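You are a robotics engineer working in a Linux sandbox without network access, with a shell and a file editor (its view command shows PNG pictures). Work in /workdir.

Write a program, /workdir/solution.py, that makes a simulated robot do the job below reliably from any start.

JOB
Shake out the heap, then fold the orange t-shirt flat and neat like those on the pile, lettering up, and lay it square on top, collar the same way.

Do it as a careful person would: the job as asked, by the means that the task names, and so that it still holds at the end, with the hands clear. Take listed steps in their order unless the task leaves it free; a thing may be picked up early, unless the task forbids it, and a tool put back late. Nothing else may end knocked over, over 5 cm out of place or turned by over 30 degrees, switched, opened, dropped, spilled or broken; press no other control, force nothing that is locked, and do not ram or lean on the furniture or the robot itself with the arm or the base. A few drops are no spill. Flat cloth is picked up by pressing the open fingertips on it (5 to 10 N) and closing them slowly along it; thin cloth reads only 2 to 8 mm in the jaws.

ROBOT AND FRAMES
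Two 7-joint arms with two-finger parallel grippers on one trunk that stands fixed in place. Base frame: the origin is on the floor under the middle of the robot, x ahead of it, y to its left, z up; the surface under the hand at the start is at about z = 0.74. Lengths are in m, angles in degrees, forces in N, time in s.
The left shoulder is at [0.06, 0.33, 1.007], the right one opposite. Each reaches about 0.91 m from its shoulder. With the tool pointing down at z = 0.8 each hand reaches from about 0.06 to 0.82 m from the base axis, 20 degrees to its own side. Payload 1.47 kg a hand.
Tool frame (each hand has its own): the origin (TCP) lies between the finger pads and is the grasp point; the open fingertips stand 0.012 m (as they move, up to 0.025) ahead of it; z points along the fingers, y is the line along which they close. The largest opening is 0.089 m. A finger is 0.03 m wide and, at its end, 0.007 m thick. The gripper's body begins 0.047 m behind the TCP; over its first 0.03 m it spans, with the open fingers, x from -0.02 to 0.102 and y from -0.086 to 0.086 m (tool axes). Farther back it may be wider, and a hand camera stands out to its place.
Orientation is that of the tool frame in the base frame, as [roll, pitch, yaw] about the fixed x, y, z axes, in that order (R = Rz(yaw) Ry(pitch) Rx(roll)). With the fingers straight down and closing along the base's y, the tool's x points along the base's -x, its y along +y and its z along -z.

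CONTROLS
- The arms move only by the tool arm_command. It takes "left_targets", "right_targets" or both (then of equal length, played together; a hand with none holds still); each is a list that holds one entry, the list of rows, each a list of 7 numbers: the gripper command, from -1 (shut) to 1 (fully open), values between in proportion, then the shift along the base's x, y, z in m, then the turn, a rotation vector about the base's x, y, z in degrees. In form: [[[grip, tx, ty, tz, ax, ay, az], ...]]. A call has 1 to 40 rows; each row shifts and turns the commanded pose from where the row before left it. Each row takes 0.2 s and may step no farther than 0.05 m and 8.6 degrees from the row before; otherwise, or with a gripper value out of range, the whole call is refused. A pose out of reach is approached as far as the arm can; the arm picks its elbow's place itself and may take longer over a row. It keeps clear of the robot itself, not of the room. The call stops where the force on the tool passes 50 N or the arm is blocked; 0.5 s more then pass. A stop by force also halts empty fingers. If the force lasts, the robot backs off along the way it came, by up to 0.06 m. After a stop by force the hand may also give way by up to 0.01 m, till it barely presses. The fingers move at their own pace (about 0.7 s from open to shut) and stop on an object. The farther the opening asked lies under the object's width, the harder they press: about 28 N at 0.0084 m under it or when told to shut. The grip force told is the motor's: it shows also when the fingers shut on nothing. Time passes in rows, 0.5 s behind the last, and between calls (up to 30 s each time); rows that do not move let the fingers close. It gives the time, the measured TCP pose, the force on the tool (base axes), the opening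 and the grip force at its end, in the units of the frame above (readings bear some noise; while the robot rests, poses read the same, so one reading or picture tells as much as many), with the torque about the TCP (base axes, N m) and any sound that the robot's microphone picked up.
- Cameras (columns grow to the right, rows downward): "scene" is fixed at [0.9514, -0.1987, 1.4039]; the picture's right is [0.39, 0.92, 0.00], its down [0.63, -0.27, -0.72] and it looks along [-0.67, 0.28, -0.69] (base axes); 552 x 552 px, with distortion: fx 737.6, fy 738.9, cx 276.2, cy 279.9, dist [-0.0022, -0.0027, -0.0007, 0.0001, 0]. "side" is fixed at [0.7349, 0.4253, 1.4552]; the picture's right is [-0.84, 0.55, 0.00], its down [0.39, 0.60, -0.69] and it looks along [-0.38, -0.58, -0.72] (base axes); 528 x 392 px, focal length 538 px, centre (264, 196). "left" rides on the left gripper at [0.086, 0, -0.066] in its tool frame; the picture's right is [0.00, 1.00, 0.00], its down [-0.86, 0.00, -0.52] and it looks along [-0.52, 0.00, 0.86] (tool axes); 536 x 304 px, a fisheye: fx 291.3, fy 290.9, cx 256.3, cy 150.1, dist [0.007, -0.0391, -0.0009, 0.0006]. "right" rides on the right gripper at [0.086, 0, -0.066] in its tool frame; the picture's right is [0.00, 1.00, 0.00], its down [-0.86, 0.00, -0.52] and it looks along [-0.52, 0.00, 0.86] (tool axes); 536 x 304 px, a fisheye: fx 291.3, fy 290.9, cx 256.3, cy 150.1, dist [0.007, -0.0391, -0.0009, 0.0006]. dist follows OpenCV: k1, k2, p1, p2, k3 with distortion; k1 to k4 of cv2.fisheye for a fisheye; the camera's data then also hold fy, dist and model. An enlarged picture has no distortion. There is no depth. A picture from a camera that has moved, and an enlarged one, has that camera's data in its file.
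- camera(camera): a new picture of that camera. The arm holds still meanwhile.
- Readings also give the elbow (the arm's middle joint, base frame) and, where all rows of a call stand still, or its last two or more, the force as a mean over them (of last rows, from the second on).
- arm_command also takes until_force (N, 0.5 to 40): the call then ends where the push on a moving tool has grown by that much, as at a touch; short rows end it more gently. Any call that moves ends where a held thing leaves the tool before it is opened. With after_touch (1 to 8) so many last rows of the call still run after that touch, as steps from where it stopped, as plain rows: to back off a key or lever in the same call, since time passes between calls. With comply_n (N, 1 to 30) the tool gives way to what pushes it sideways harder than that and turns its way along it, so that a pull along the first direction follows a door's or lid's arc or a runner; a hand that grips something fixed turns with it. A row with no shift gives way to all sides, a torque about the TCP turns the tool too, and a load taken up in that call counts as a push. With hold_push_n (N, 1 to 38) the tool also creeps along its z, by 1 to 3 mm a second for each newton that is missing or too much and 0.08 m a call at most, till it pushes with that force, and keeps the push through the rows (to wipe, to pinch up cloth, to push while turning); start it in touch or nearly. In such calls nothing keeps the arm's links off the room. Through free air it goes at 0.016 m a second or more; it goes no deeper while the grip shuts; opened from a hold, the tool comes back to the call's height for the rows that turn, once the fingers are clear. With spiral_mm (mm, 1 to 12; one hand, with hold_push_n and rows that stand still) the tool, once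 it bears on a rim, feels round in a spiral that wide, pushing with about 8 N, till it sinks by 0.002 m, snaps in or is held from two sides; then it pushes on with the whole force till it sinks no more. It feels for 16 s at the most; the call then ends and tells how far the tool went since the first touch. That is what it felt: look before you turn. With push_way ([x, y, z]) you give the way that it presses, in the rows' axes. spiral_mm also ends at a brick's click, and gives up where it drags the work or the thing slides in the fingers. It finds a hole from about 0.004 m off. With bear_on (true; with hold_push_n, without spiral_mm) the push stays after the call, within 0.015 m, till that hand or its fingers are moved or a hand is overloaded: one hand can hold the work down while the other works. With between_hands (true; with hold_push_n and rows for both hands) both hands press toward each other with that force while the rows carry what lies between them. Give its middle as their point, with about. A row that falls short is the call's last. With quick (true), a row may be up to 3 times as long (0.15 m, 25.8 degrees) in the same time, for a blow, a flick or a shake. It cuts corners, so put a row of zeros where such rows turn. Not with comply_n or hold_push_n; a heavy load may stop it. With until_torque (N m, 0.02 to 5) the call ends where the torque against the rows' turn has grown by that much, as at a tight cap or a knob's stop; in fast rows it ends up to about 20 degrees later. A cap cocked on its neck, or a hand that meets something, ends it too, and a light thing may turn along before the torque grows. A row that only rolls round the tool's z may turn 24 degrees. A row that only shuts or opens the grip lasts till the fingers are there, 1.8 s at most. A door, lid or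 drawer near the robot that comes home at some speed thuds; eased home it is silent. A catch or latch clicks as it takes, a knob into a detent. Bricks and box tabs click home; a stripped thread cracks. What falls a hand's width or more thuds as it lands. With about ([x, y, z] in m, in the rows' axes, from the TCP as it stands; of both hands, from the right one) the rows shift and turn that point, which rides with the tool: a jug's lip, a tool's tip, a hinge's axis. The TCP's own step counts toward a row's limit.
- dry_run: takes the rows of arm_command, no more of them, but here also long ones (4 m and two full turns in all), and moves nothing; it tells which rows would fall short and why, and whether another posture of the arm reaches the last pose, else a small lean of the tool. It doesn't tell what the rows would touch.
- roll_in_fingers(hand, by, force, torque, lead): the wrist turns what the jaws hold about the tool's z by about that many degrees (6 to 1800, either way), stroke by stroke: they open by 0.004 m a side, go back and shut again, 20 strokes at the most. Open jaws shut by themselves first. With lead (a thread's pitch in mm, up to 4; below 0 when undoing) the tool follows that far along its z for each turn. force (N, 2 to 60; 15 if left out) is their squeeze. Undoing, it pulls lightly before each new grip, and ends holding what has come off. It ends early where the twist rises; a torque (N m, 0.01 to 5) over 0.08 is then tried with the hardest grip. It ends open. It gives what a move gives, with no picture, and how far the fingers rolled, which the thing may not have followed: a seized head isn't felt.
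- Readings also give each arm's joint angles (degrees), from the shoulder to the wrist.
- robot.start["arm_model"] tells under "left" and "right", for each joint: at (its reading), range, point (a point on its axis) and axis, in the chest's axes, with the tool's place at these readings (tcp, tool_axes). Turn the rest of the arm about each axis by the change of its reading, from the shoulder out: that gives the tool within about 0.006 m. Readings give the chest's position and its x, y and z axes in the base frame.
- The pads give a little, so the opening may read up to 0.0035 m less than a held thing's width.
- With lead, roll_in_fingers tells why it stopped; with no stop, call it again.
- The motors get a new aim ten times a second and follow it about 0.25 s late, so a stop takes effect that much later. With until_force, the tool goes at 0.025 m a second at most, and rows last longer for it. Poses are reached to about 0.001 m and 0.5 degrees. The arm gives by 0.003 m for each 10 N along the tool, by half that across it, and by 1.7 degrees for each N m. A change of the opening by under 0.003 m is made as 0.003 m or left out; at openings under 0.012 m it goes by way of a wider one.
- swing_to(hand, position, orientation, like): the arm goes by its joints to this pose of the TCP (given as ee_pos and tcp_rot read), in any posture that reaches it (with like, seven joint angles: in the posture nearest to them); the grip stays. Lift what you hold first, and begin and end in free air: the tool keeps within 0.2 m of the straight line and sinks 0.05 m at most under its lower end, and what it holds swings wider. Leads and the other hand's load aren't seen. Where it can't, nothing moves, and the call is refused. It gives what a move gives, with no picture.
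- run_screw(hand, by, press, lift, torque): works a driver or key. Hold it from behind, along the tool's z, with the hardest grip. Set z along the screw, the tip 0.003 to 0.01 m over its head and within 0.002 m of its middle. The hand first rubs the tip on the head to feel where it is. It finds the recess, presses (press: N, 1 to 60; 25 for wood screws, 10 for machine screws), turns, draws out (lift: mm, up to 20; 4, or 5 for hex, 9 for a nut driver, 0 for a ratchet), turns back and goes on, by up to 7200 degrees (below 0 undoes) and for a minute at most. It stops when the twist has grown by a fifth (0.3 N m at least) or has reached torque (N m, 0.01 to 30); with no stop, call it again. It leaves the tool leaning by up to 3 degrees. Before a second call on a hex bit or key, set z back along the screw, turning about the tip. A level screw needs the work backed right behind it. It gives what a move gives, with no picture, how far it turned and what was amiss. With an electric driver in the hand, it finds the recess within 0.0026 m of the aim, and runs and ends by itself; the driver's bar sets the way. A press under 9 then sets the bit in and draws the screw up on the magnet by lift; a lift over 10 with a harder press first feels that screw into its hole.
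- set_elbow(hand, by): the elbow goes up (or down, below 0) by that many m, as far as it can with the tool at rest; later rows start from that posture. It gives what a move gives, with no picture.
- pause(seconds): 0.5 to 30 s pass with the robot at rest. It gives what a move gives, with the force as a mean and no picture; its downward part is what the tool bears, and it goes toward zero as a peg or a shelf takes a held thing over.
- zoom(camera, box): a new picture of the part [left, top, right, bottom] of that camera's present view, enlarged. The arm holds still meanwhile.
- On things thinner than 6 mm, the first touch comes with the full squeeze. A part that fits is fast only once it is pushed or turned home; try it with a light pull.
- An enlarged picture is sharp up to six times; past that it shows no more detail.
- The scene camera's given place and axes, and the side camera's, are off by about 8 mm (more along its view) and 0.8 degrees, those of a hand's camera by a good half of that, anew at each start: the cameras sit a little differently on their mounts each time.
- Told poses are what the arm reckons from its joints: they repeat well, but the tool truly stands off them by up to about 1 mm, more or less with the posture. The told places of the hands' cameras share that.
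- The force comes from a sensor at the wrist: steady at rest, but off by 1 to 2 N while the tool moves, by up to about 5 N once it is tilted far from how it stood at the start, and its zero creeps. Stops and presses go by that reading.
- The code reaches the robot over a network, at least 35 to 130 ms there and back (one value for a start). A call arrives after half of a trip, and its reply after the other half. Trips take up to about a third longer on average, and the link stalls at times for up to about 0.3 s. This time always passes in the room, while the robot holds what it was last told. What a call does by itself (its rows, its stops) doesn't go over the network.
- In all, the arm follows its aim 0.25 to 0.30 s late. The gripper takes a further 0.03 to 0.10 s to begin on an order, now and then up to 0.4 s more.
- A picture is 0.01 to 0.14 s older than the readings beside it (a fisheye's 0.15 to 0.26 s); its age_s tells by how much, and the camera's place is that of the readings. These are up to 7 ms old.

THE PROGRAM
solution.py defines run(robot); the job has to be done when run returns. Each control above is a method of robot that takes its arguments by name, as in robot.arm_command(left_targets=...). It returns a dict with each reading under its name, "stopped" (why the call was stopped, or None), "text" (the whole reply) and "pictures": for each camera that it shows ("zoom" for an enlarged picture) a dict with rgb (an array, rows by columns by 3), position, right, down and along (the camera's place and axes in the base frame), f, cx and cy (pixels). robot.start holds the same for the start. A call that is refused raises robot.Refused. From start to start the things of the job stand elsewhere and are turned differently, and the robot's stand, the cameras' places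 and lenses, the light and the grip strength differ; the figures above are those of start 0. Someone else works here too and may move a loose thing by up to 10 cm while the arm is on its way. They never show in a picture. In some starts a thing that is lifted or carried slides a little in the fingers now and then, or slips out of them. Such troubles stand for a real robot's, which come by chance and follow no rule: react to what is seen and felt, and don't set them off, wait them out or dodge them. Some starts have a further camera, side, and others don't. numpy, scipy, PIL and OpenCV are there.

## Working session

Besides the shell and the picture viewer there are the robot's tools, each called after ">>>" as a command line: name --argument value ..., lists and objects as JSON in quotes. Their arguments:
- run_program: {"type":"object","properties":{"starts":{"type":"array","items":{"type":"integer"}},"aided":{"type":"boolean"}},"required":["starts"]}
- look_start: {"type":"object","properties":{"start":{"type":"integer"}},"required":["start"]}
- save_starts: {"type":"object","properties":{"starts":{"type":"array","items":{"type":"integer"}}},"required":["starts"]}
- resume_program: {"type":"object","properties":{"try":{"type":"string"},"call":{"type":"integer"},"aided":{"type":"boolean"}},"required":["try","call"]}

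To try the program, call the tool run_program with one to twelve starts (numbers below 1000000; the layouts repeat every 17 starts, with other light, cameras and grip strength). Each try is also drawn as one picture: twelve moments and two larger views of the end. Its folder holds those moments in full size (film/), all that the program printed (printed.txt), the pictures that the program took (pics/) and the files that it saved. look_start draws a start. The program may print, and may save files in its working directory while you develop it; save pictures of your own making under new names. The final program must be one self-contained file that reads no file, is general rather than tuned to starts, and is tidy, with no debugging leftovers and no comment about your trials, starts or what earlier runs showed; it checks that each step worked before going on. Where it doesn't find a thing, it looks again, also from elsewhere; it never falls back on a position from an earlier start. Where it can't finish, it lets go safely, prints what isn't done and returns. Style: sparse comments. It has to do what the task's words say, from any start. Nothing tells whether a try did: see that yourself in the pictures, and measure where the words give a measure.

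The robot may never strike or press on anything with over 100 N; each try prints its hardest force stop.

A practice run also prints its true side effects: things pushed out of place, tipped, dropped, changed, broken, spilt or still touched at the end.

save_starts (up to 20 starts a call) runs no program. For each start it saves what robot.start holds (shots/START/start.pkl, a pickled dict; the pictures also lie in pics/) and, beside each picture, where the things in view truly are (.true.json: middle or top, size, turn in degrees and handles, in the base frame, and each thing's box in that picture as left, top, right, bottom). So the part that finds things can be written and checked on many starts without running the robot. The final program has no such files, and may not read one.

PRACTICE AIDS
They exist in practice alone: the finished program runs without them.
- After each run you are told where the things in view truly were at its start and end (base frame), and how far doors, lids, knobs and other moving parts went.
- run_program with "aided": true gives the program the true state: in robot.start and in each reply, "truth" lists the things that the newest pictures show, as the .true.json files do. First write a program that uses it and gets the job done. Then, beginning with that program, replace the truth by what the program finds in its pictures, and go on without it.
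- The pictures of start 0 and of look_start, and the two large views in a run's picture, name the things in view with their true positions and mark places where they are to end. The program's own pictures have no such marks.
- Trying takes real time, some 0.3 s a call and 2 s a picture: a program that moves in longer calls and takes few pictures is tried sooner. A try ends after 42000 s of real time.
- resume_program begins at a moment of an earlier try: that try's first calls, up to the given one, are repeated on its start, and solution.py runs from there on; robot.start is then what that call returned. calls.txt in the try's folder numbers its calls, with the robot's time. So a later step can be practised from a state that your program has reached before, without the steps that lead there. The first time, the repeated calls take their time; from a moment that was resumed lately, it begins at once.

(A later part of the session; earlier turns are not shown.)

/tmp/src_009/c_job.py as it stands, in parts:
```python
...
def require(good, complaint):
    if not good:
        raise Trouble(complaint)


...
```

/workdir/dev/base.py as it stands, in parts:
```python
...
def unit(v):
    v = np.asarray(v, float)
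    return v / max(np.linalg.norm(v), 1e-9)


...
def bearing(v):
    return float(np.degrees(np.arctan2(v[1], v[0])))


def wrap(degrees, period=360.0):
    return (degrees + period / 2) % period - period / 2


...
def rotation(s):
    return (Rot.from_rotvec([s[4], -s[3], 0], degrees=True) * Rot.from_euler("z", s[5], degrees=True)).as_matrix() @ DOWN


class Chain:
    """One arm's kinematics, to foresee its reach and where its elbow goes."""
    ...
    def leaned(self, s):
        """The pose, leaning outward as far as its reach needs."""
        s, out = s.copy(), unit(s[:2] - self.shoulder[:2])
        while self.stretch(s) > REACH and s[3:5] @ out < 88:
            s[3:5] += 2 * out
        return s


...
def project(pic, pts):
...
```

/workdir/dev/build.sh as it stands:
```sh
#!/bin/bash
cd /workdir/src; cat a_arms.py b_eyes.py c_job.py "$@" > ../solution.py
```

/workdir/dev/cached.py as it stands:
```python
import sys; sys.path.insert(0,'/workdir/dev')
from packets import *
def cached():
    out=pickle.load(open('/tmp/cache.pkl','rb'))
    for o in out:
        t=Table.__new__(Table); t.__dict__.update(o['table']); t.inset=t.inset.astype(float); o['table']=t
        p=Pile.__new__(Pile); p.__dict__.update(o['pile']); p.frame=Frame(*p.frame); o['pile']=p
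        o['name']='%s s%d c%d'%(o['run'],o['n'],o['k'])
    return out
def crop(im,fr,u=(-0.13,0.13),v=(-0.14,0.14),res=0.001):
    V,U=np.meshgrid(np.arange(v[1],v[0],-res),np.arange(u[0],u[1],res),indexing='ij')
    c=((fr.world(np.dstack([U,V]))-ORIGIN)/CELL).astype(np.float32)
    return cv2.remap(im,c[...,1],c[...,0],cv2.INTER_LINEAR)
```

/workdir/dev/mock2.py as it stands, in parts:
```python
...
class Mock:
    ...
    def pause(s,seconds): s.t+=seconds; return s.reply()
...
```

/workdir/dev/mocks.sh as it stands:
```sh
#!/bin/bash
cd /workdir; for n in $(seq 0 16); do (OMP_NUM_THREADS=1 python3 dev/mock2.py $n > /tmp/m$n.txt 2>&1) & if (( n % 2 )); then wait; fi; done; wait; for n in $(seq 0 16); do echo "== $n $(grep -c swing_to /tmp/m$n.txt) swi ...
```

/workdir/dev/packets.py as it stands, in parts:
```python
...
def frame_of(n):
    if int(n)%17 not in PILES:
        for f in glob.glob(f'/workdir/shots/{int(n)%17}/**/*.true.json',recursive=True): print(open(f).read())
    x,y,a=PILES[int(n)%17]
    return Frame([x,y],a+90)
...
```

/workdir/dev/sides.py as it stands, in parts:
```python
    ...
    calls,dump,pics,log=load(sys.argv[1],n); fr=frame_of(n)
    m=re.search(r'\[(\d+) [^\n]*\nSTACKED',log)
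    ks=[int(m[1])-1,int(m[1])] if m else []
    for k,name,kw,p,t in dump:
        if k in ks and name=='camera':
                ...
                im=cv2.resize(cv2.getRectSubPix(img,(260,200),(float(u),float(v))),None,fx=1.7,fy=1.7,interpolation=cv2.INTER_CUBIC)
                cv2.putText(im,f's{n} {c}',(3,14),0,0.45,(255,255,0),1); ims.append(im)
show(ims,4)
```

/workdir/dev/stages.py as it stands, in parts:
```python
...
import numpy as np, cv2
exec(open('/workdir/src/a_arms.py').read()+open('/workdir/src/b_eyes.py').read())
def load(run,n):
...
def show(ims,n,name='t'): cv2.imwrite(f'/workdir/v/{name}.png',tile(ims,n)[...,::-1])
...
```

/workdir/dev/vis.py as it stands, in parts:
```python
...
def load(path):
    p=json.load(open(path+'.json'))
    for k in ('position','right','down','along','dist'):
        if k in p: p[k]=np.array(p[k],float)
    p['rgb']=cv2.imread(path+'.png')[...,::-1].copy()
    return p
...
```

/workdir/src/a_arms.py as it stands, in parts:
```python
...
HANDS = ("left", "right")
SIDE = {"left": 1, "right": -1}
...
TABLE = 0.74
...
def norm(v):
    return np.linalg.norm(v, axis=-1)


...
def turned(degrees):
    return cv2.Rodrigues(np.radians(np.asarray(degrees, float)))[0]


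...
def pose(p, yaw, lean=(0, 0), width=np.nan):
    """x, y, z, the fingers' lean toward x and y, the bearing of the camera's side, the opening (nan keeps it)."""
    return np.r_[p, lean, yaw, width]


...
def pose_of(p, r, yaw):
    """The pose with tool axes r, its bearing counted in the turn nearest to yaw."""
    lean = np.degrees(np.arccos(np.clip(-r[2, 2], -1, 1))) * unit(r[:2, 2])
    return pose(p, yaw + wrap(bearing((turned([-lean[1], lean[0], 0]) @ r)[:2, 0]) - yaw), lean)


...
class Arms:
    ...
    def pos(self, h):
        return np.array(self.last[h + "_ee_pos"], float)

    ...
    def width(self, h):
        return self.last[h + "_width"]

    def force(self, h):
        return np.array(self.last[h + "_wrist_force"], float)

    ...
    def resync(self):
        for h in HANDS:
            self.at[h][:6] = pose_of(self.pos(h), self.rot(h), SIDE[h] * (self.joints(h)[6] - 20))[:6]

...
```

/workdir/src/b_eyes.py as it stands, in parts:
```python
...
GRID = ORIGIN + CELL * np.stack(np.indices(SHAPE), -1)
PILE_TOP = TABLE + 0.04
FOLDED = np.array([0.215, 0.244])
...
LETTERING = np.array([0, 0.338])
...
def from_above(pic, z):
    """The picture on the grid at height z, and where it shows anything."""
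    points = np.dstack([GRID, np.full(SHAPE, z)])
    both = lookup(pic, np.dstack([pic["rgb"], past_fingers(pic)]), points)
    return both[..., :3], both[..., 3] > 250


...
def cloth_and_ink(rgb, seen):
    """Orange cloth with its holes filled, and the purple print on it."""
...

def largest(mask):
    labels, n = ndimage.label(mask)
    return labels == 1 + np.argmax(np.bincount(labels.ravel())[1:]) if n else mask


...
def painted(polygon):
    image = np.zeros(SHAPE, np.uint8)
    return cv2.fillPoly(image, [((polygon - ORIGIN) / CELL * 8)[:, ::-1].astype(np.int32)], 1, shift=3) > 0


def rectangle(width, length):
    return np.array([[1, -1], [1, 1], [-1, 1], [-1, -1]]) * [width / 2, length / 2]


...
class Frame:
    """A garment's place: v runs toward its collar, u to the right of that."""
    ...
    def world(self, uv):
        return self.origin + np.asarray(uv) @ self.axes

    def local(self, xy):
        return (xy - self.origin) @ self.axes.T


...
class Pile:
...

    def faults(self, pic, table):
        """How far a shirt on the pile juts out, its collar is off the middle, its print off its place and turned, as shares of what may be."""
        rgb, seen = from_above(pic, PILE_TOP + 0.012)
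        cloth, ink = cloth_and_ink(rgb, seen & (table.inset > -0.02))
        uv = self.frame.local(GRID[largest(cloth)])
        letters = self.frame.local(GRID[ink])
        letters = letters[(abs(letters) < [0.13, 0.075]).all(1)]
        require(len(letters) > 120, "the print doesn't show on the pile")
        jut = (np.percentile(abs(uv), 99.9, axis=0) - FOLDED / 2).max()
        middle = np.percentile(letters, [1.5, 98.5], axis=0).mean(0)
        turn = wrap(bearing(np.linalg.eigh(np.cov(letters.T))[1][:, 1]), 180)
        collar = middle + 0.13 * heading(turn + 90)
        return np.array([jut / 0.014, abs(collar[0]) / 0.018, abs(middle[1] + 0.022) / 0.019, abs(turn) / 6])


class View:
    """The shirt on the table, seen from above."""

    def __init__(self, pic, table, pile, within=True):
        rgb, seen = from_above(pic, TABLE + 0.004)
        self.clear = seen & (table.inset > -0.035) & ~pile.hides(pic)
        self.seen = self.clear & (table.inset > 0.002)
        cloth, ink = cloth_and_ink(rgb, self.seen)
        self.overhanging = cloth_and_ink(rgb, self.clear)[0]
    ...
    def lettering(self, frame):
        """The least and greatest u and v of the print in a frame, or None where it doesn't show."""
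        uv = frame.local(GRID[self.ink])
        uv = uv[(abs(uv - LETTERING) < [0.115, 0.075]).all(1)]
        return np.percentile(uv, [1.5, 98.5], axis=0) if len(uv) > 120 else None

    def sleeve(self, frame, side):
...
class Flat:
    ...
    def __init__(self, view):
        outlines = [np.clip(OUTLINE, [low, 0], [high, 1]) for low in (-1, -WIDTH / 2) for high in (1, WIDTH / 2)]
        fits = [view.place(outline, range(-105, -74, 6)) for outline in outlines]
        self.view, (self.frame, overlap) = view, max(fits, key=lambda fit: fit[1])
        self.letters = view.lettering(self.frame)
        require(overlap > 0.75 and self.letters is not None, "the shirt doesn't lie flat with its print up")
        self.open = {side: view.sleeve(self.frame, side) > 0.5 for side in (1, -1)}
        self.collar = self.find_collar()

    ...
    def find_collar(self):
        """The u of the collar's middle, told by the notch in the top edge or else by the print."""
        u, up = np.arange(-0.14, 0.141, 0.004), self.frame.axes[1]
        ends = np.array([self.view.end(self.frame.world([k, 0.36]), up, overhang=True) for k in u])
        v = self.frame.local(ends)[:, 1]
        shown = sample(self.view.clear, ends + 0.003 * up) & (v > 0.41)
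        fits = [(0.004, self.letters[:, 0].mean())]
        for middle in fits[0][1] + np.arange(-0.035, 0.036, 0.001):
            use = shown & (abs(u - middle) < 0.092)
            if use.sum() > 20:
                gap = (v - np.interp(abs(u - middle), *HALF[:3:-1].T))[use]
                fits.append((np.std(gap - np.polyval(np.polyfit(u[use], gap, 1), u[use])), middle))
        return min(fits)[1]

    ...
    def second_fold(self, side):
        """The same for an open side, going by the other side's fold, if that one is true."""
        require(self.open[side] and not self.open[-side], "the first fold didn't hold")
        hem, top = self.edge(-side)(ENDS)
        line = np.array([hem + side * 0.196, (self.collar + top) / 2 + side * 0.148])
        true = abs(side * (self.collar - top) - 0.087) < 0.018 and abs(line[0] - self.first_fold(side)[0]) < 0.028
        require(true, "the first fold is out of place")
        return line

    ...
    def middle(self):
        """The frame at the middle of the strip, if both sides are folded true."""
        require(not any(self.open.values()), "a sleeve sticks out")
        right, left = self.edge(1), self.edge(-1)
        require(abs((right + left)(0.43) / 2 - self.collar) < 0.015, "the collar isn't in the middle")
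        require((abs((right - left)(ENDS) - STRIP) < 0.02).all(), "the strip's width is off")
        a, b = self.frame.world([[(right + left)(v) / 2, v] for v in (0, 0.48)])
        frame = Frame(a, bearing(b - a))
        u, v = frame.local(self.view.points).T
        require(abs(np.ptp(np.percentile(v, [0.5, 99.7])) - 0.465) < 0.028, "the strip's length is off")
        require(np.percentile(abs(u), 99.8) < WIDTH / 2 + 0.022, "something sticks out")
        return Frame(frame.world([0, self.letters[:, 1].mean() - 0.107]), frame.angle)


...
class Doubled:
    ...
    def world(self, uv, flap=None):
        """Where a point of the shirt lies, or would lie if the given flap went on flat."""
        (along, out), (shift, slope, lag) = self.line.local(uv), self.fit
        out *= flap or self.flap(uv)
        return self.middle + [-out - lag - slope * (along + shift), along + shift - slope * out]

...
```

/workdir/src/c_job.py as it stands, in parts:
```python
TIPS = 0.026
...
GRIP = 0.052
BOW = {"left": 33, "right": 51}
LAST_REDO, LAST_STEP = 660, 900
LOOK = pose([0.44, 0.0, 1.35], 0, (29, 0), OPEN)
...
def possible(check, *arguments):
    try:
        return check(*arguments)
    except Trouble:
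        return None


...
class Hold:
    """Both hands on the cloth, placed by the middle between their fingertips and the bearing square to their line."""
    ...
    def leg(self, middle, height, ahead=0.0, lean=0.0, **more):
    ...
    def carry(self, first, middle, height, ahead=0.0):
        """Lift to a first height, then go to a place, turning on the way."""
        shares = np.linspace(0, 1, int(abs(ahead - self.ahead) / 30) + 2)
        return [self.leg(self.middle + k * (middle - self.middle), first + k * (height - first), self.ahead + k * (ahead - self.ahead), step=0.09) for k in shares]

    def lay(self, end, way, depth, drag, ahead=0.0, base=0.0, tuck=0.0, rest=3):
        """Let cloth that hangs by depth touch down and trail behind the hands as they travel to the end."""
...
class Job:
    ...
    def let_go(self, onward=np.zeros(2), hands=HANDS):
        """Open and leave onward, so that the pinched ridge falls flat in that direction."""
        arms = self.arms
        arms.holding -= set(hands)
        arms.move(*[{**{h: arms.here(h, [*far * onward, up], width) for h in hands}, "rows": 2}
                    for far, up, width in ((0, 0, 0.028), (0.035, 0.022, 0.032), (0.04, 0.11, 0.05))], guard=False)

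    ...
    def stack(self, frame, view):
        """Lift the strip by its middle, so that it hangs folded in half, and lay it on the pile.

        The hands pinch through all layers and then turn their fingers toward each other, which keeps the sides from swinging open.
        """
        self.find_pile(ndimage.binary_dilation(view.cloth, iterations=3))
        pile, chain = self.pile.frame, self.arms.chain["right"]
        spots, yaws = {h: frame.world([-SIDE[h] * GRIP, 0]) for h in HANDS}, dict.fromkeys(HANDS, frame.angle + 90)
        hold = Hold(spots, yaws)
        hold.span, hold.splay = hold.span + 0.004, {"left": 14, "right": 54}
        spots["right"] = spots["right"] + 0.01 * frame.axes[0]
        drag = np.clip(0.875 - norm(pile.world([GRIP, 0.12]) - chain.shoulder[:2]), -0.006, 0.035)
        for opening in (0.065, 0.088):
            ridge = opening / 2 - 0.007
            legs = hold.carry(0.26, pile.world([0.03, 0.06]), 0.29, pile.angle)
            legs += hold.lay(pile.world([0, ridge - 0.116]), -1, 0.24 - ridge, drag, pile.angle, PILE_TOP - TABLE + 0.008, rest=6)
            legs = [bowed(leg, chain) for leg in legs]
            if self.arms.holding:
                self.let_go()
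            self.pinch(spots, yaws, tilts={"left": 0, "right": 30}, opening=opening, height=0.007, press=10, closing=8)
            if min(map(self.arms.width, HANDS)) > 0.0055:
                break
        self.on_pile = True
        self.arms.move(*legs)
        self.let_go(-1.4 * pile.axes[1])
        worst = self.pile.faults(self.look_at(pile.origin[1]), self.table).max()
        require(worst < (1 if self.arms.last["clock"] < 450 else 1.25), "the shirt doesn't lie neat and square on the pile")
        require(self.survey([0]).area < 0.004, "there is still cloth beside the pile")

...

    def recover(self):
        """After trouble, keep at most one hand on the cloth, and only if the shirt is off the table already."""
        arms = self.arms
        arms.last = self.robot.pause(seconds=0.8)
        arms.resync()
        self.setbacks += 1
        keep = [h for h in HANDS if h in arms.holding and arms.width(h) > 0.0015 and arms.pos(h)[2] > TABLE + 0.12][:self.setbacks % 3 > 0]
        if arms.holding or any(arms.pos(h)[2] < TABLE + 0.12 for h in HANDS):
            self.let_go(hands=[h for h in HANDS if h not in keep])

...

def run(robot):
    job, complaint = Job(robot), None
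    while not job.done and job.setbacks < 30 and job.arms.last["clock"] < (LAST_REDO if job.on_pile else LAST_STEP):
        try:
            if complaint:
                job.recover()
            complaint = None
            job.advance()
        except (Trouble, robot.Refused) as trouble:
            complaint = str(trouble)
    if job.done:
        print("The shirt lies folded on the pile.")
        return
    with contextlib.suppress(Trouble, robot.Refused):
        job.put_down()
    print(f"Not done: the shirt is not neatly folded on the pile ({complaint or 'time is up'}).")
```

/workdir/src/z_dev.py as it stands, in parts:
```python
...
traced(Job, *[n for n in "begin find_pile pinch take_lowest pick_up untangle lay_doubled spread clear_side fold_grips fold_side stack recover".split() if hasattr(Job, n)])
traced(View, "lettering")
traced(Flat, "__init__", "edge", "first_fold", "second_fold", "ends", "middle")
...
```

```bash
cd /workdir; python - <<'EOF'
import re
p='src/b_eyes.py'; s=open(p).read()
old=s[s.index('    def faults(self, pic, table):'):s.index('class View:')]
new='''    def faults(self, pic, table):
        """How far a shirt on the pile juts out, its print is out of place and turned, and its top is creased, as shares of what may be."""
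        rgb, seen = from_above(pic, PILE_TOP + 0.012)
        cloth, ink = cloth_and_ink(rgb, seen & (table.inset > -0.02))
        cloth, letters = largest(cloth), self.frame.local(GRID[ink])
        letters = letters[(abs(letters) < [0.13, 0.075]).all(1)]
        require(len(letters) > 120, "the print doesn't show on the pile")
        jut = (np.percentile(abs(self.frame.local(GRID[cloth])), 99.9, axis=0) - FOLDED / 2).max()
        middle = np.percentile(letters, [1.5, 98.5], axis=0).mean(0)
        chest = painted(self.frame.world(middle + rectangle(0.16, 0.135) - [0, 0.02]))
        plain = chest & ndimage.binary_erosion(cloth, iterations=6) & ~ndimage.binary_dilation(ink, iterations=3)
        return np.r_[jut / 0.014, abs(middle + [0.003, 0.021]) / 0.018, abs(slant(letters)) / 6, creases(rgb, plain) / 0.1]


'''
s=s.replace(old,new)
s=s.replace('''def largest(mask):''','''def creases(rgb, plain):
    """The depth of the sharpest shading on a patch of plain cloth."""
    weight = plain.astype(np.float32)
    shade = np.log(rgb[..., :2].sum(-1, dtype=np.float32) + 8) * weight
    fine, coarse = (cv2.GaussianBlur(shade, (0, 0), s)[plain] / cv2.GaussianBlur(weight, (0, 0), s)[plain] for s in (1.5, 4))
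    return np.percentile(abs(fine - coarse), 99)


def slant(letters):
    return wrap(bearing(np.linalg.eigh(np.cov(letters.T))[1][:, 1]), 180)


def largest(mask):''')
s=s.replace('''        """The least and greatest u and v of the print in a frame, or None where it doesn't show."""
        uv = frame.local(GRID[self.ink])
        uv = uv[(abs(uv - LETTERING) < [0.115, 0.075]).all(1)]
        return np.percentile(uv, [1.5, 98.5], axis=0) if len(uv) > 120 else None
''','''        """The points of the print in a frame, or None where it doesn't show."""
        uv = frame.local(GRID[self.ink])
        uv = uv[(abs(uv - LETTERING) < [0.115, 0.075]).all(1)]
        return uv if len(uv) > 120 else None
''')
s=s.replace('''        self.letters = view.lettering(self.frame)
        require(overlap > 0.75 and self.letters is not None, "the shirt doesn't lie flat with its print up")
''','''        letters = view.lettering(self.frame)
        require(overlap > 0.75 and letters is not None, "the shirt doesn't lie flat with its print up")
        self.letters, self.slant = np.percentile(letters, [1.5, 98.5], axis=0).mean(0), slant(letters)
''')
s=s.replace("fits = [(0.004, self.letters[:, 0].mean())]","fits = [(0.004, self.letters[0])]")
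s=s.replace("self.letters[:, 1].mean() - 0.107","self.letters[1] - 0.107")
open(p,'w').write(s)
EOF
grep -n "letters" src/b_eyes.py src/c_job.py | cut -c1-170
cat > /tmp/w7.py <<'EOF'
import sys; sys.path.insert(0,'/workdir/dev')
from cached import *
def poss(f,*a):
    try: return f(*a)
    except Trouble as t: return str(t)
for o in cached():
    if o['kind']=='packet': print(o['name'],'PACKET',np.round(o['pile'].faults(o['pic'],o['table']),2)); continue
    f=poss(Flat,View(o['pic'],o['table'],o['pile']))
    if isinstance(f,str): print(o['name'],o['kind'],f); continue
    if o['kind']=='spread': print(o['name'],'spread slant %.1f'%f.slant); continue
    side=[s for s in (1,-1) if f.open[s]]
    r=poss(f.second_fold,side[0]) if side else poss(f.middle)
    print(o['name'],'first' if side else 'strip','slant %.1f'%f.slant,r if isinstance(r,str) else '')
EOF
python /tmp/w7.py
```

```text
src/b_eyes.py:80:def slant(letters):
src/b_eyes.py:81:    return wrap(bearing(np.linalg.eigh(np.cov(letters.T))[1][:, 1]), 180)
src/b_eyes.py:204:        cloth, letters = largest(cloth), self.frame.local(GRID[ink])
src/b_eyes.py:205:        letters = letters[(abs(letters) < [0.13, 0.075]).all(1)]
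src/b_eyes.py:206:        require(len(letters) > 120, "the print doesn't show on the pile")
src/b_eyes.py:208:        middle = np.percentile(letters, [1.5, 98.5], axis=0).mean(0)
src/b_eyes.py:211:        return np.r_[jut / 0.014, abs(middle + [0.003, 0.021]) / 0.018, abs(slant(letters)) / 6, creases(rgb, plain) / 0.1]
src/b_eyes.py:269:        letters = view.lettering(self.frame)
src/b_eyes.py:270:        require(overlap > 0.75 and letters is not None, "the shirt doesn't lie flat with its print up")
src/b_eyes.py:271:        self.letters, self.slant = np.percentile(letters, [1.5, 98.5], axis=0).mean(0), slant(letters)
src/b_eyes.py:289:        fits = [(0.004, self.letters[0])]
src/b_eyes.py:329:        return Frame(frame.world([0, self.letters[1] - 0.107]), frame.angle)
015 s34 c79 spread slant 1.5
015 s34 c86 first slant 3.5 
015 s34 c95 strip slant 3.6 
015 s34 c106 PACKET [0.75 0.39 0.44 0.19 0.52]
015 s36 c74 spread slant -1.3
015 s36 c81 first slant 3.3 
015 s36 c88 strip slant 0.4 
015 s36 c100 PACKET [1.7  0.03 0.14 0.07 0.67]
015 s37 c74 spread slant 0.5
015 s37 c81 first slant 2.2 
015 s37 c88 strip slant 3.1 
015 s37 c99 PACKET [1.37 0.63 0.02 0.51 0.59]
015 s38 c58 spread slant -4.9
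015 s38 c65 first slant 4.1 
015 s38 c72 strip slant 4.9 
015 s38 c85 PACKET [0.66 0.14 0.6  0.23 0.88]
015 s39 c59 spread slant 2.0
015 s39 c66 first slant 5.0 
015 s39 c73 strip slant 1.0 
015 s39 c85 PACKET [1.23 0.53 0.06 1.01 0.68]
015 s40 c82 spread slant 4.8
015 s40 c89 first slant 2.9 
015 s40 c96 strip slant 4.4 
015 s40 c107 PACKET [0.63 0.84 0.22 1.08 0.55]
015 s42 c43 spread slant 2.2
015 s42 c50 first slant 3.5 
015 s42 c57 strip slant 2.4 
015 s42 c69 PACKET [1.04 0.45 0.38 0.78 0.56]
015 s44 c59 spread slant 4.4
015 s44 c66 first slant 4.2 
015 s44 c73 strip slant 2.4 
015 s44 c84 PACKET [1.33 0.37 0.2  0.23 0.52]
015 s46 c59 spread slant -0.8
015 s46 c66 first slant 3.3 
015 s46 c75 strip slant 4.7 
015 s46 c86 PACKET [0.77 0.45 0.32 0.7  0.89]
015 s49 c86 spread slant 7.9
015 s49 c93 first slant 7.9 an edge isn't straight
015 s49 c101 first slant 13.4 the first fold is out of place
015 s49 c108 first slant 2.0 
015 s49 c117 strip slant 5.3 an edge isn't straight
015 s50 c43 spread slant -58.1
015 s50 c50 first slant 6.8 the first fold is out of place
015 s50 c58 first slant 1.8 
015 s50 c66 strip slant 1.7 
015 s50 c76 PACKET [0.84 0.06 0.14 0.47 0.67]
015 s52 c73 spread slant -0.5
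015 s52 c81 first slant 2.9 
015 s52 c90 strip slant 3.7 
015 s52 c101 PACKET [1.51 0.67 0.39 0.11 0.51]
022 s51 c59 spread slant 7.3
022 s51 c66 first slant 2.1 
022 s51 c75 strip slant 6.0 
022 s51 c85 PACKET [-0.07  0.01  0.33  1.91  1.24]
022 s53 c58 spread slant 4.7
022 s53 c65 first slant 2.3 
022 s53 c73 strip slant 2.8 
022 s53 c83 PACKET [0.83 0.61 0.19 0.33 0.55]
022 s54 c63 spread slant -71.6
022 s54 c71 first slant -0.1 
022 s54 c78 strip slant 5.7 
022 s54 c89 PACKET [0.03 0.07 0.57 0.46 0.6 ]
022 s55 c74 spread slant -1.1
022 s55 c82 first slant 2.2 
022 s55 c89 strip slant 4.0 
022 s55 c100 PACKET [0.32 0.88 0.61 0.18 0.55]
022 s56 c75 spread slant -0.9
022 s56 c82 first slant 4.4 
022 s56 c89 strip slant 4.9 
022 s56 c99 PACKET [0.72 0.2  0.18 0.7  0.48]
022 s57 c64 spread slant -55.6
022 s57 c71 first slant 2.7 
022 s57 c78 strip slant 3.0 
022 s57 c91 PACKET [0.46 0.54 0.11 0.33 0.47]
022 s58 c74 spread slant -68.1
022 s58 c82 first slant 6.0 the first fold is out of place
022 s58 c89 first slant 0.8 
022 s58 c97 strip slant 1.5 
022 s58 c109 PACKET [0.82 0.22 0.17 0.26 0.45]
022 s61 c71 spread slant -26.9
022 s61 c78 first slant 8.6 
022 s61 c85 strip slant 8.9 
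022 s61 c96 PACKET [0.64 0.62 0.01 0.56 1.41]
022 s62 c59 spread slant 5.0
022 s62 c66 first slant 1.7 
022 s62 c73 strip slant 6.7 
022 s62 c86 PACKET [0.21 0.35 0.28 0.41 0.76]
022 s64 c34 spread slant 25.6
022 s64 c42 first slant 4.0 
022 s64 c49 strip slant 2.3 
022 s64 c60 PACKET [0.69 0.08 0.11 0.27 0.56]
022 s67 c78 spread slant 13.8
022 s67 c85 first slant 2.1 
022 s67 c92 strip slant -0.6 
022 s67 c104 PACKET [0.53 0.12 0.14 0.18 0.45]
022 s69 c83 spread slant 4.3
022 s69 c90 first slant 1.7 
022 s69 c97 strip slant 2.5 
022 s69 c108 PACKET [0.18 0.21 0.27 0.15 0.41]
```

```bash
cd /workdir; cat /tmp/bow.py | head -40; cat dev/mock2.py | head -80
```

```text
import sys; sys.path.insert(0,'/workdir/dev')
from packets import *
exec(open('/workdir/src/c_job.py').read())
def pose_of(p, r, yaw):
    lean = np.degrees(np.arccos(np.clip(-r[2, 2], -1, 1))) * unit(r[:2, 2])
    return pose(p, yaw + wrap(bearing((turned([-lean[1], lean[0], 0]) @ r)[:2, 0]) - yaw), lean)
def bowed(leg,chain):
    tips = {h: leg[h][:3] + TIPS * rotation(leg[h])[:, 2] for h in HANDS}
    for angle in range(0, 64, 3):
        turn = turned(angle * unit(tips["right"] - tips["left"]))
        poses = {h: pose_of(tips[h] - TIPS * (turn @ rotation(leg[h]))[:, 2], turn @ rotation(leg[h]), leg[h][5]) for h in HANDS}
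        extra=norm((chain.leaned(poses['right'])-poses['right'])[3:5])
        if extra<2: break
    return angle,round(extra)
import glob
for n in range(17):
    st=pickle.load(open(glob.glob(f'/workdir/shots/{n}/start.pkl')[0],'rb')); ch=Chain(st['arm_model']['right'],st)
    pile=frame_of(n); strip=Frame([0.545,0],-90)
    spots={h: strip.world([-SIDE[h] * GRIP, 0]) for h in HANDS}
    d=norm(pile.world([GRIP, 0.12]) - ch.shoulder[:2]); drag=np.clip(0.87-d,0,0.035); out=[]
    for sp in (30,35,40):
        hold=Hold(spots,dict.fromkeys(HANDS,0)); hold.splay['right']=sp; ridge=0.0255
        legs=hold.lay(pile.world([0, ridge - FOLDED[1] / 2+0.006]), -1, 0.24 - ridge, drag, pile.angle, PILE_TOP - TABLE + 0.004, rest=6)
        out.append([bowed(l,ch) if bowed(l,ch)[1]>1 else bowed(l,ch)[0] for l in legs[1:]])
    print(n,pile.angle,round(d,3),round(drag,3),*out)
"""Kinematic stand-in: checks row limits, reach, elbow room and joint speeds."""
import pickle, sys, json, glob, os, numpy as np
sys.path.insert(0,'/workdir/dev')
from kin import *; import vis
class Refused(Exception): pass
class Mock:
    Refused=Refused
    def __init__(s,n):
        s.n=n; s.start=pickle.load(open(f'/workdir/shots/{n}/start.pkl','rb'))
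        s.q={h:np.radians(s.start[h+'_joint angles']) for h in K}; s.w={h:0.089 for h in K}; s.t=0
    def reply(s,notes=()):
        r={'stopped':None,'clock':s.t,'text':'\n'.join(notes),'pictures':{}}
        for h in K:
            x,R,P,A=K[h].fk(s.q[h])
            r.update({h+'_ee_pos':x.round(4).tolist(),h+'_tcp_rot':Rot.from_matrix(R).as_euler('xyz',degrees=True).tolist(),h+'_width':s.w[h],h+'_wrist_force':[0,0,0],h+'_joint angles':np.degrees(s.q[h]).tolist()})
        return r
    def arm_command(s,quick=False,**k):
        notes=[]; R_={h:np.array(k[h+'_targets'][0]) for h in K if h+'_targets' in k}; st={h:K[h].fk(s.q[h])[:2] for h in R_}; m=3 if quick else 1
        n=len(next(iter(R_.values()))); assert n<=40; worst={}
        for i in range(n):
            for h in R_:
                r=R_[h][i]; p,R=st[h]; q0=s.q[h]
                assert abs(r[0])<=1 and np.linalg.norm(r[1:4])<=0.05*m and np.linalg.norm(r[4:])<=8.6*m,(h,i,r)
                for j in range(4):
                    p=p+r[1:4]/4; R=Rot.from_rotvec(r[4:]/4,degrees=True).as_matrix()@R
                    s.q[h],e=K[h].ik(p,R,s.q[h])
                st[h]=p,R; s.w[h]=max(0.004,(r[0]+1)*0.0445)
                if abs(s.q[h]-q0)[:4].max()>np.radians(24) or abs(s.q[h]-q0).max()>np.radians(36): worst[h+'f']=f'{h} row {i} fast joint {np.degrees(s.q[h]-q0).round()}'
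                if e>2e-3: worst[h+'s']=f'{h} row {i} short {e:.3f} at {p.round(2)}'
                if (np.minimum(s.q[h]-K[h].rng[:,0],K[h].rng[:,1]-s.q[h])<0.02).any(): worst[h+'l']=f'{h} row {i} at limit {np.degrees(s.q[h]).round()}'
            x,R,P,A=K['right'].fk(s.q['right']); hs=P[3]-0.12*A[3]
            if s.t>3 and (hs[1]<-0.42 or s.q['right'][1]<np.radians(21) or np.linalg.norm(P[3,:2]-[-0.09,0])<0.085): worst['h']=f'ELBOW row {i} {hs.round(2)} {P[3].round(2)} {np.degrees(s.q["right"]).round()}'
        s.t+=0.2*n+0.6
        return s.reply(worst.values())
    def swing_to(s,hand,position,orientation,like):
        s.q[hand],e=K[hand].ik(np.array(position),Rot.from_euler('xyz',orientation,degrees=True).as_matrix(),np.radians(like)); s.t+=1.5
        return s.reply()
    def pause(s,seconds): s.t+=seconds; return s.reply()
    def camera(s,camera): return {'pictures':{camera:s.start['pictures'][camera]}}
    def zoom(s,camera,box):
        if K['left'].fk(s.q['left'])[0][1]>0.1: return {'pictures':{'zoom':s.start['pictures']['left']}}
        return {'pictures':{'zoom':vis.load('/workdir/runs/004_start%d/pics/006_zoom'%(9 if s.n in (6,7,8,9,11,14) else 0))}}
if __name__=='__main__':
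    os.environ['N']=sys.argv[1]; sys.path.insert(0,'/workdir'); import solution,time
    t=time.time(); solution.run(Mock(int(sys.argv[1]))); print('cpu',time.time()-t)
```

```bash
cd /workdir; python - <<'EOF'
p='src/b_eyes.py'; s=open(p).read()
s=s.replace('''        require(true, "the first fold is out of place")
''','''        require(true and abs(self.slant) < 7.5, "the first fold is out of place")
''')
s=s.replace('''        require(abs((right + left)(0.43) / 2 - self.collar) < 0.015, "the collar isn't in the middle")
''','''        require(abs((right + left)(0.43) / 2 - self.collar) < 0.015 and abs(self.slant) < 8, "the collar and print are askew")
''')
open(p,'w').write(s)
EOF
cat > /tmp/bow2.py <<'EOF'
import sys; sys.path.insert(0,'/workdir/dev')
from packets import *
exec(open('/workdir/src/c_job.py').read())
def ang(leg, chain):
    tips = {h: leg[h][:3] + TIPS * rotation(leg[h])[:, 2] for h in HANDS}
    for angle in range(0, BOW["right"] + 1, 3):
        axes = {h: turned(min(angle, BOW[h]) * unit(tips["right"] - tips["left"])) @ rotation(leg[h]) for h in HANDS}
        poses = {h: pose_of(tips[h] - TIPS * axes[h][:, 2], axes[h], leg[h][5]) for h in HANDS}
        if norm((chain.leaned(poses["right"]) - poses["right"])[3:5]) < 2.5:
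            break
    return angle, round(norm((chain.leaned(leg['right'])-leg['right'])[3:5]))
for n in range(17):
    st=pickle.load(open(glob.glob(f'/workdir/shots/{n}/start.pkl')[0],'rb')); ch=Chain(st['arm_model']['right'],st)
    pile=frame_of(n); strip=Frame([0.545,0],-90)
    spots={h: strip.world([-SIDE[h] * GRIP, 0]) for h in HANDS}
    d=norm(pile.world([GRIP, 0.12]) - ch.shoulder[:2]); drag=np.clip(0.875-d,-0.006,0.035)
    hold=Hold(spots,dict.fromkeys(HANDS,0)); hold.span, hold.splay = hold.span + 0.004, {"left": 14, "right": 54}; ridge=0.0255
    legs = hold.carry(0.26, pile.world([0.03, 0.06]), 0.29, pile.angle)
    legs += hold.lay(pile.world([0, ridge - 0.116]), -1, 0.24 - ridge, drag, pile.angle, PILE_TOP - TABLE + 0.008, rest=6)
    print(n,pile.angle,round(d,3),round(drag,3),[ang(l,ch) for l in legs[-6:]])
EOF
python /tmp/bow2.py
```

```text
0 -2 0.86 0.015 [(0, 0), (27, 18), (27, 18), (12, 8), (0, 0), (0, 0)]
1 6 0.908 -0.006 [(15, 10), (51, 54), (51, 54), (39, 32), (0, 0), (0, 0)]
2 -17 0.863 0.012 [(0, 0), (6, 4), (6, 4), (0, 0), (0, 0), (0, 0)]
3 5 0.87 0.005 [(0, 0), (36, 29), (36, 29), (21, 16), (0, 0), (0, 0)]
4 22 0.903 -0.006 [(30, 24), (51, 65), (51, 65), (51, 47), (0, 0), (0, 0)]
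5 19 0.901 -0.006 [(27, 21), (51, 63), (51, 63), (48, 41), (0, 0), (0, 0)]
6 -26 0.753 0.035 [(0, 0), (0, 0), (0, 0), (0, 0), (0, 0), (0, 0)]
7 1 0.791 0.035 [(0, 0), (0, 0), (0, 0), (0, 0), (0, 0), (0, 0)]
8 -3 0.766 0.035 [(0, 0), (0, 0), (0, 0), (0, 0), (0, 0), (0, 0)]
9 -15 0.732 0.035 [(0, 0), (0, 0), (0, 0), (0, 0), (0, 0), (0, 0)]
10 -6 0.862 0.013 [(0, 0), (21, 15), (21, 15), (6, 6), (0, 0), (0, 0)]
11 12 0.817 0.035 [(0, 0), (24, 19), (24, 19), (12, 9), (0, 0), (0, 0)]
12 -5 0.836 0.035 [(0, 0), (9, 7), (9, 7), (0, 0), (0, 0), (0, 0)]
13 2 0.853 0.022 [(0, 0), (27, 19), (27, 19), (12, 8), (0, 0), (0, 0)]
14 -4 0.775 0.035 [(0, 0), (0, 0), (0, 0), (0, 0), (0, 0), (0, 0)]
15 8 0.86 0.015 [(0, 0), (33, 24), (33, 24), (18, 13), (0, 0), (0, 0)]
16 -8 0.783 0.035 [(0, 0), (0, 0), (0, 0), (0, 0), (0, 0), (0, 0)]
```

```bash
cd /workdir; cat > /tmp/sd.py <<'EOF'
import sys; sys.path.insert(0,'/workdir/dev')
from packets import *
ims=[]
for n in sys.argv[2:]:
    calls,dump,pics,log=load(sys.argv[1],n); fr=frame_of(n)
    m=re.search(r'\[(\d+) [^\n]*\nSTACKED',log)
    ks=[int(m[1])-1,int(m[1])] if m else []
    for k,name,kw,p,t in dump:
        if k in ks and name=='camera' and kw['camera']!='left':
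            c=kw['camera']; p=p[c]; u,v=project(p,[*fr.origin,0.78]); H,W=p['rgb'].shape[:2]
            if not (60<u<W-60 and 50<v<H-50): continue
            im=cv2.resize(cv2.getRectSubPix(p['rgb'],(260,200),(float(u),float(v))),None,fx=1.7,fy=1.7,interpolation=cv2.INTER_CUBIC)
            cv2.putText(im,f's{n} {c}',(3,14),0,0.45,(255,255,0),1); ims.append(im)
show(ims,4)
EOF
python /tmp/sd.py 022 69 53 54 55 56 61 67 57 58 62 64
```

```text
(no output)
```

View /workdir/v/t.png

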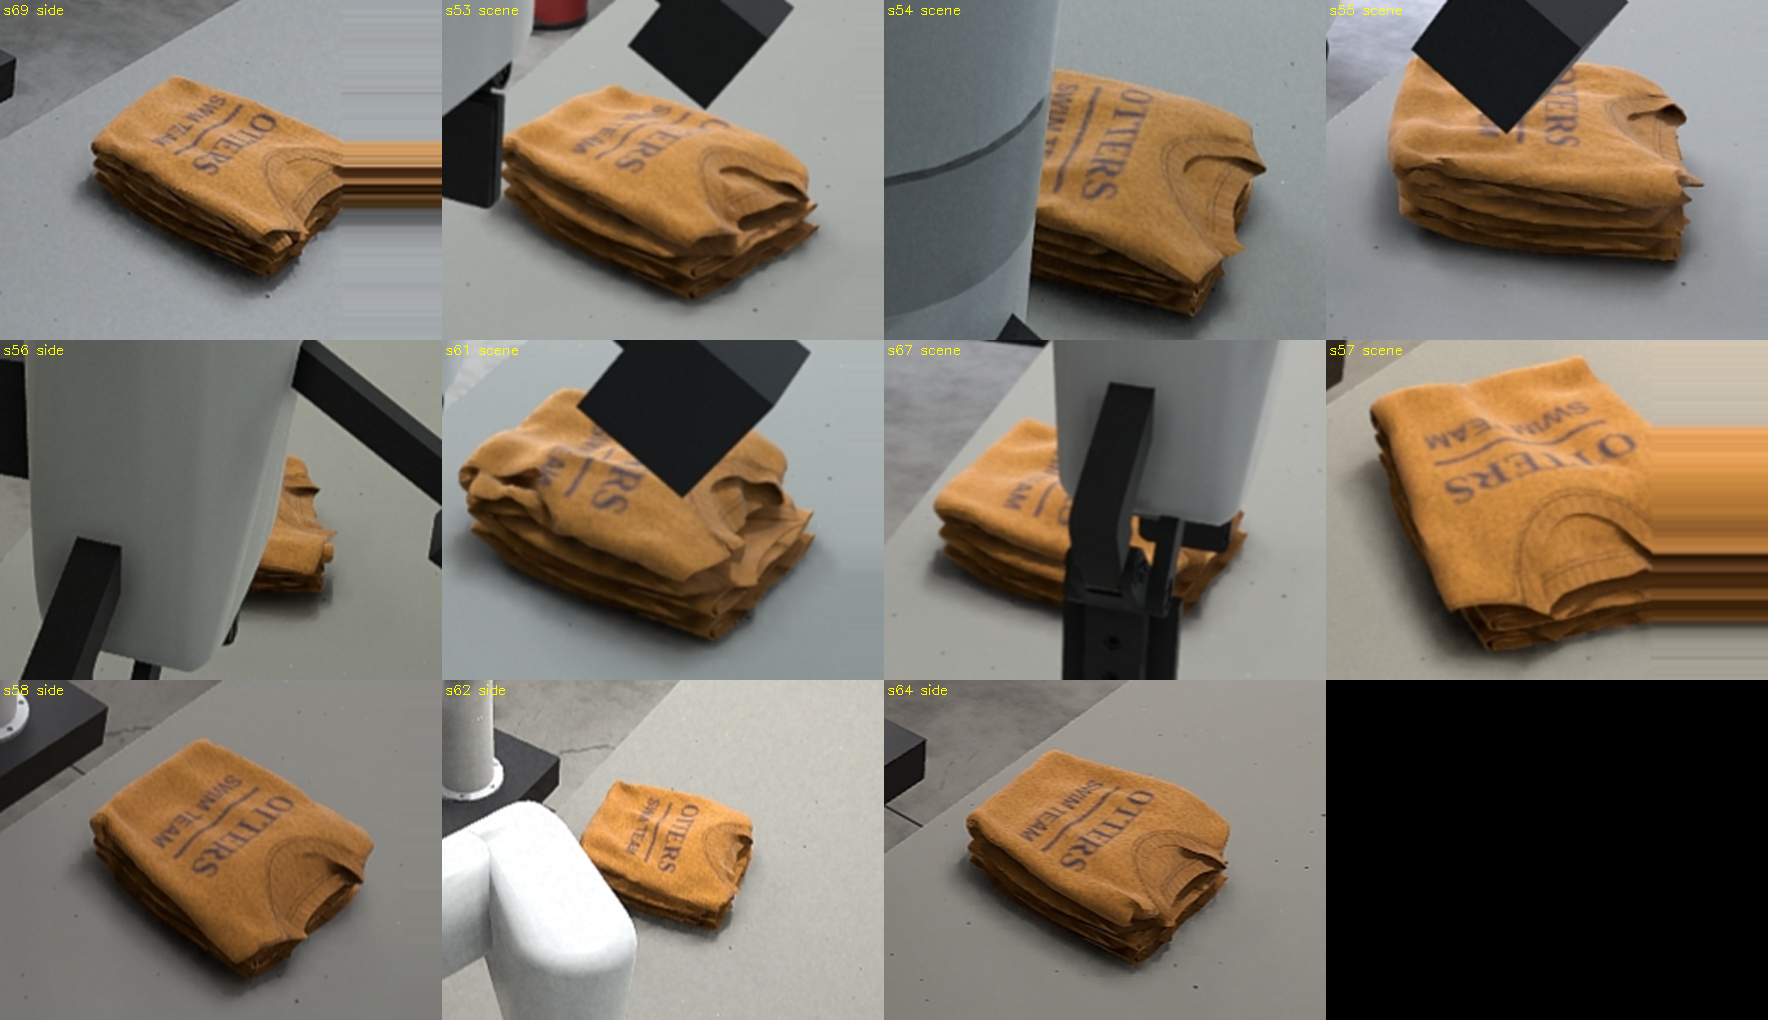

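```bash
cd /workdir; dev/build.sh; python - <<'EOF'
import ast,re,collections
src=open('/workdir/solution.py').read(); t=ast.parse(src)
names=collections.Counter(re.findall(r'[A-Za-z_]\w*',src))
for n in ast.walk(t):
    if isinstance(n,(ast.FunctionDef,ast.ClassDef)) and names[n.name]<2: print('unused def',n.name)
    if isinstance(n,ast.Name) and isinstance(n.ctx,ast.Store) and names[n.id]<2: print('unused name',n.id)
loads={n.attr for n in ast.walk(t) if isinstance(n,ast.Attribute) and isinstance(n.ctx,ast.Load)}
print('attrs never read',{n.attr for n in ast.walk(t) if isinstance(n,ast.Attribute) and isinstance(n.ctx,ast.Store)}-loads)
print('methods never read',[f.name for c in t.body if isinstance(c,ast.ClassDef) for f in c.body if isinstance(f,ast.FunctionDef) and f.name not in loads and f.name!='__init__'])
print(len(src.splitlines()),max(map(len,src.splitlines())))
EOF
python -m pyflakes solution.py 2>&1 | head; grep -n '#' solution.py
```

```text
unused def run
unused def force
attrs never read {'near'}
methods never read ['force']
1097 166
python3.13: No module named pyflakes
283:# The flat shirt: u across from its middle, v up from its hem.
```

```bash
cd /workdir; grep -n "slant\|creases" src/b_eyes.py | cut -c1-140; grep -n "def force\|self.near" src/*.py; ls /tmp/cache.pkl; wc -l solution.py
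```

```text
72:def creases(rgb, plain):
80:def slant(letters):
211:        return np.r_[jut / 0.014, abs(middle + [0.003, 0.021]) / 0.018, abs(slant(letters)) / 6, creases(rgb, plain) / 0.1]
271:        self.letters, self.slant = np.percentile(letters, [1.5, 98.5], axis=0).mean(0), slant(letters)
308:        require(true and abs(self.slant) < 7.5, "the first fold is out of place")
322:        require(abs((right + left)(0.43) / 2 - self.collar) < 0.015 and abs(self.slant) < 8, "the collar and print are askew")
src/a_arms.py:158:    def force(self, h):
src/b_eyes.py:165:        self.near, self.right = -near, -right
/tmp/cache.pkl
1097 solution.py
```

```bash
cd /workdir; python - <<'EOF'
p='src/a_arms.py'; s=open(p).read()
old='''    def force(self, h):
        return np.array(self.last[h + "_wrist_force"], float)

'''
assert old in s; open(p,'w').write(s.replace(old,''))
p='src/b_eyes.py'; s=open(p).read()
old="        self.near, self.right = -near, -right\n"
assert old in s; open(p,'w').write(s.replace(old,"        self.right = -right\n"))
p='src/c_job.py'; s=open(p).read()
old=s[s.index('    def recover(self):'):s.index('def run(robot):')]
new='''    def take_stock(self):
        self.arms.last = self.robot.pause(seconds=0.8)
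        self.arms.resync()

    def release(self, keep=()):
        if self.arms.holding or any(self.arms.pos(h)[2] < TABLE + 0.12 for h in HANDS):
            self.let_go(hands=[h for h in HANDS if h not in keep])

    def recover(self):
        """After trouble, keep at most one hand on the cloth, and only if the shirt is off the table already."""
        arms = self.arms
        self.take_stock()
        self.setbacks += 1
        lifted = [h for h in HANDS if h in arms.holding and arms.width(h) > 0.0015 and arms.pos(h)[2] > TABLE + 0.12]
        self.release(keep=lifted[:1] if self.setbacks % 3 else [])

    def put_down(self):
        """Lower whatever is still held to the table and let go."""
        arms = self.arms
        self.take_stock()
        if arms.holding:
            possible(arms.move, {h: pose([*arms.pos(h)[:2], TABLE + 0.09], arms.at[h][5]) for h in arms.holding})
        self.release()


'''
s=s.replace(old,new)
old='''require(worst < (1 if self.arms.last["clock"] < 450 else 1.25),'''
assert old in s
s=s.replace(old,'''require(worst < (1 if self.arms.last["clock"] < FUSSY_UNTIL else 1.15),''')
s=s.replace("LAST_REDO, LAST_STEP = 660, 900","FUSSY_UNTIL, LAST_REDO, LAST_STEP = 450, 660, 900")
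open(p,'w').write(s)
EOF
sed -i 's/traced(View, "lettering")//' src/z_dev.py
dev/build.sh z_dev.py y_mock.py; dev/mocks.sh 2>&1 | cut -c1-170
```

```text
== 0 1 swings [3 t=4.7] arm_command 7 {}  cpu 0.08550572395324707
FileNotFoundError: [Errno 2] No such file or directory: '/workdir/runs/004_start0/pics/006_zoom.json'
== 1 1 swings [3 t=4.7] arm_command 7 {}  cpu 0.09410810470581055
FileNotFoundError: [Errno 2] No such file or directory: '/workdir/runs/004_start0/pics/006_zoom.json'
== 2 1 swings [3 t=4.7] arm_command 7 {}  cpu 0.10688638687133789
FileNotFoundError: [Errno 2] No such file or directory: '/workdir/runs/004_start0/pics/006_zoom.json'
== 3 1 swings [3 t=4.7] arm_command 7 {}  cpu 0.1065528392791748
FileNotFoundError: [Errno 2] No such file or directory: '/workdir/runs/004_start0/pics/006_zoom.json'
== 4 1 swings [3 t=4.7] arm_command 7 {}  cpu 0.09289050102233887
FileNotFoundError: [Errno 2] No such file or directory: '/workdir/runs/004_start0/pics/006_zoom.json'
== 5 1 swings [3 t=4.7] arm_command 7 {}  cpu 0.09993672370910645
FileNotFoundError: [Errno 2] No such file or directory: '/workdir/runs/004_start0/pics/006_zoom.json'
== 6 1 swings [3 t=4.9] arm_command 7 {}  cpu 0.09561753273010254
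FileNotFoundError: [Errno 2] No such file or directory: '/workdir/runs/004_start9/pics/006_zoom.json'
== 7 1 swings [3 t=4.7] arm_command 7 {}  cpu 0.10256385803222656
FileNotFoundError: [Errno 2] No such file or directory: '/workdir/runs/004_start9/pics/006_zoom.json'
== 8 1 swings [3 t=4.9] arm_command 7 {}  cpu 0.10583329200744629
FileNotFoundError: [Errno 2] No such file or directory: '/workdir/runs/004_start9/pics/006_zoom.json'
== 9 1 swings [3 t=4.9] arm_command 7 {}  cpu 0.10056018829345703
FileNotFoundError: [Errno 2] No such file or directory: '/workdir/runs/004_start9/pics/006_zoom.json'
== 10 1 swings [3 t=4.7] arm_command 7 {}  cpu 0.10559415817260742
FileNotFoundError: [Errno 2] No such file or directory: '/workdir/runs/004_start0/pics/006_zoom.json'
== 11 1 swings [3 t=4.7] arm_command 7 {}  cpu 0.10504698753356934
FileNotFoundError: [Errno 2] No such file or directory: '/workdir/runs/004_start9/pics/006_zoom.json'
== 12 1 swings [3 t=4.7] arm_command 7 {}  cpu 0.1018071174621582
FileNotFoundError: [Errno 2] No such file or directory: '/workdir/runs/004_start0/pics/006_zoom.json'
== 13 1 swings [3 t=4.7] arm_command 7 {}  cpu 0.10136556625366211
FileNotFoundError: [Errno 2] No such file or directory: '/workdir/runs/004_start0/pics/006_zoom.json'
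== 14 1 swings [3 t=4.7] arm_command 7 {}  cpu 0.10539913177490234
FileNotFoundError: [Errno 2] No such file or directory: '/workdir/runs/004_start9/pics/006_zoom.json'
== 15 1 swings [3 t=4.7] arm_command 7 {}  cpu 0.10359644889831543
FileNotFoundError: [Errno 2] No such file or directory: '/workdir/runs/004_start0/pics/006_zoom.json'
== 16 1 swings [3 t=4.9] arm_command 7 {}  cpu 0.09898900985717773
FileNotFoundError: [Errno 2] No such file or directory: '/workdir/runs/004_start0/pics/006_zoom.json'
```

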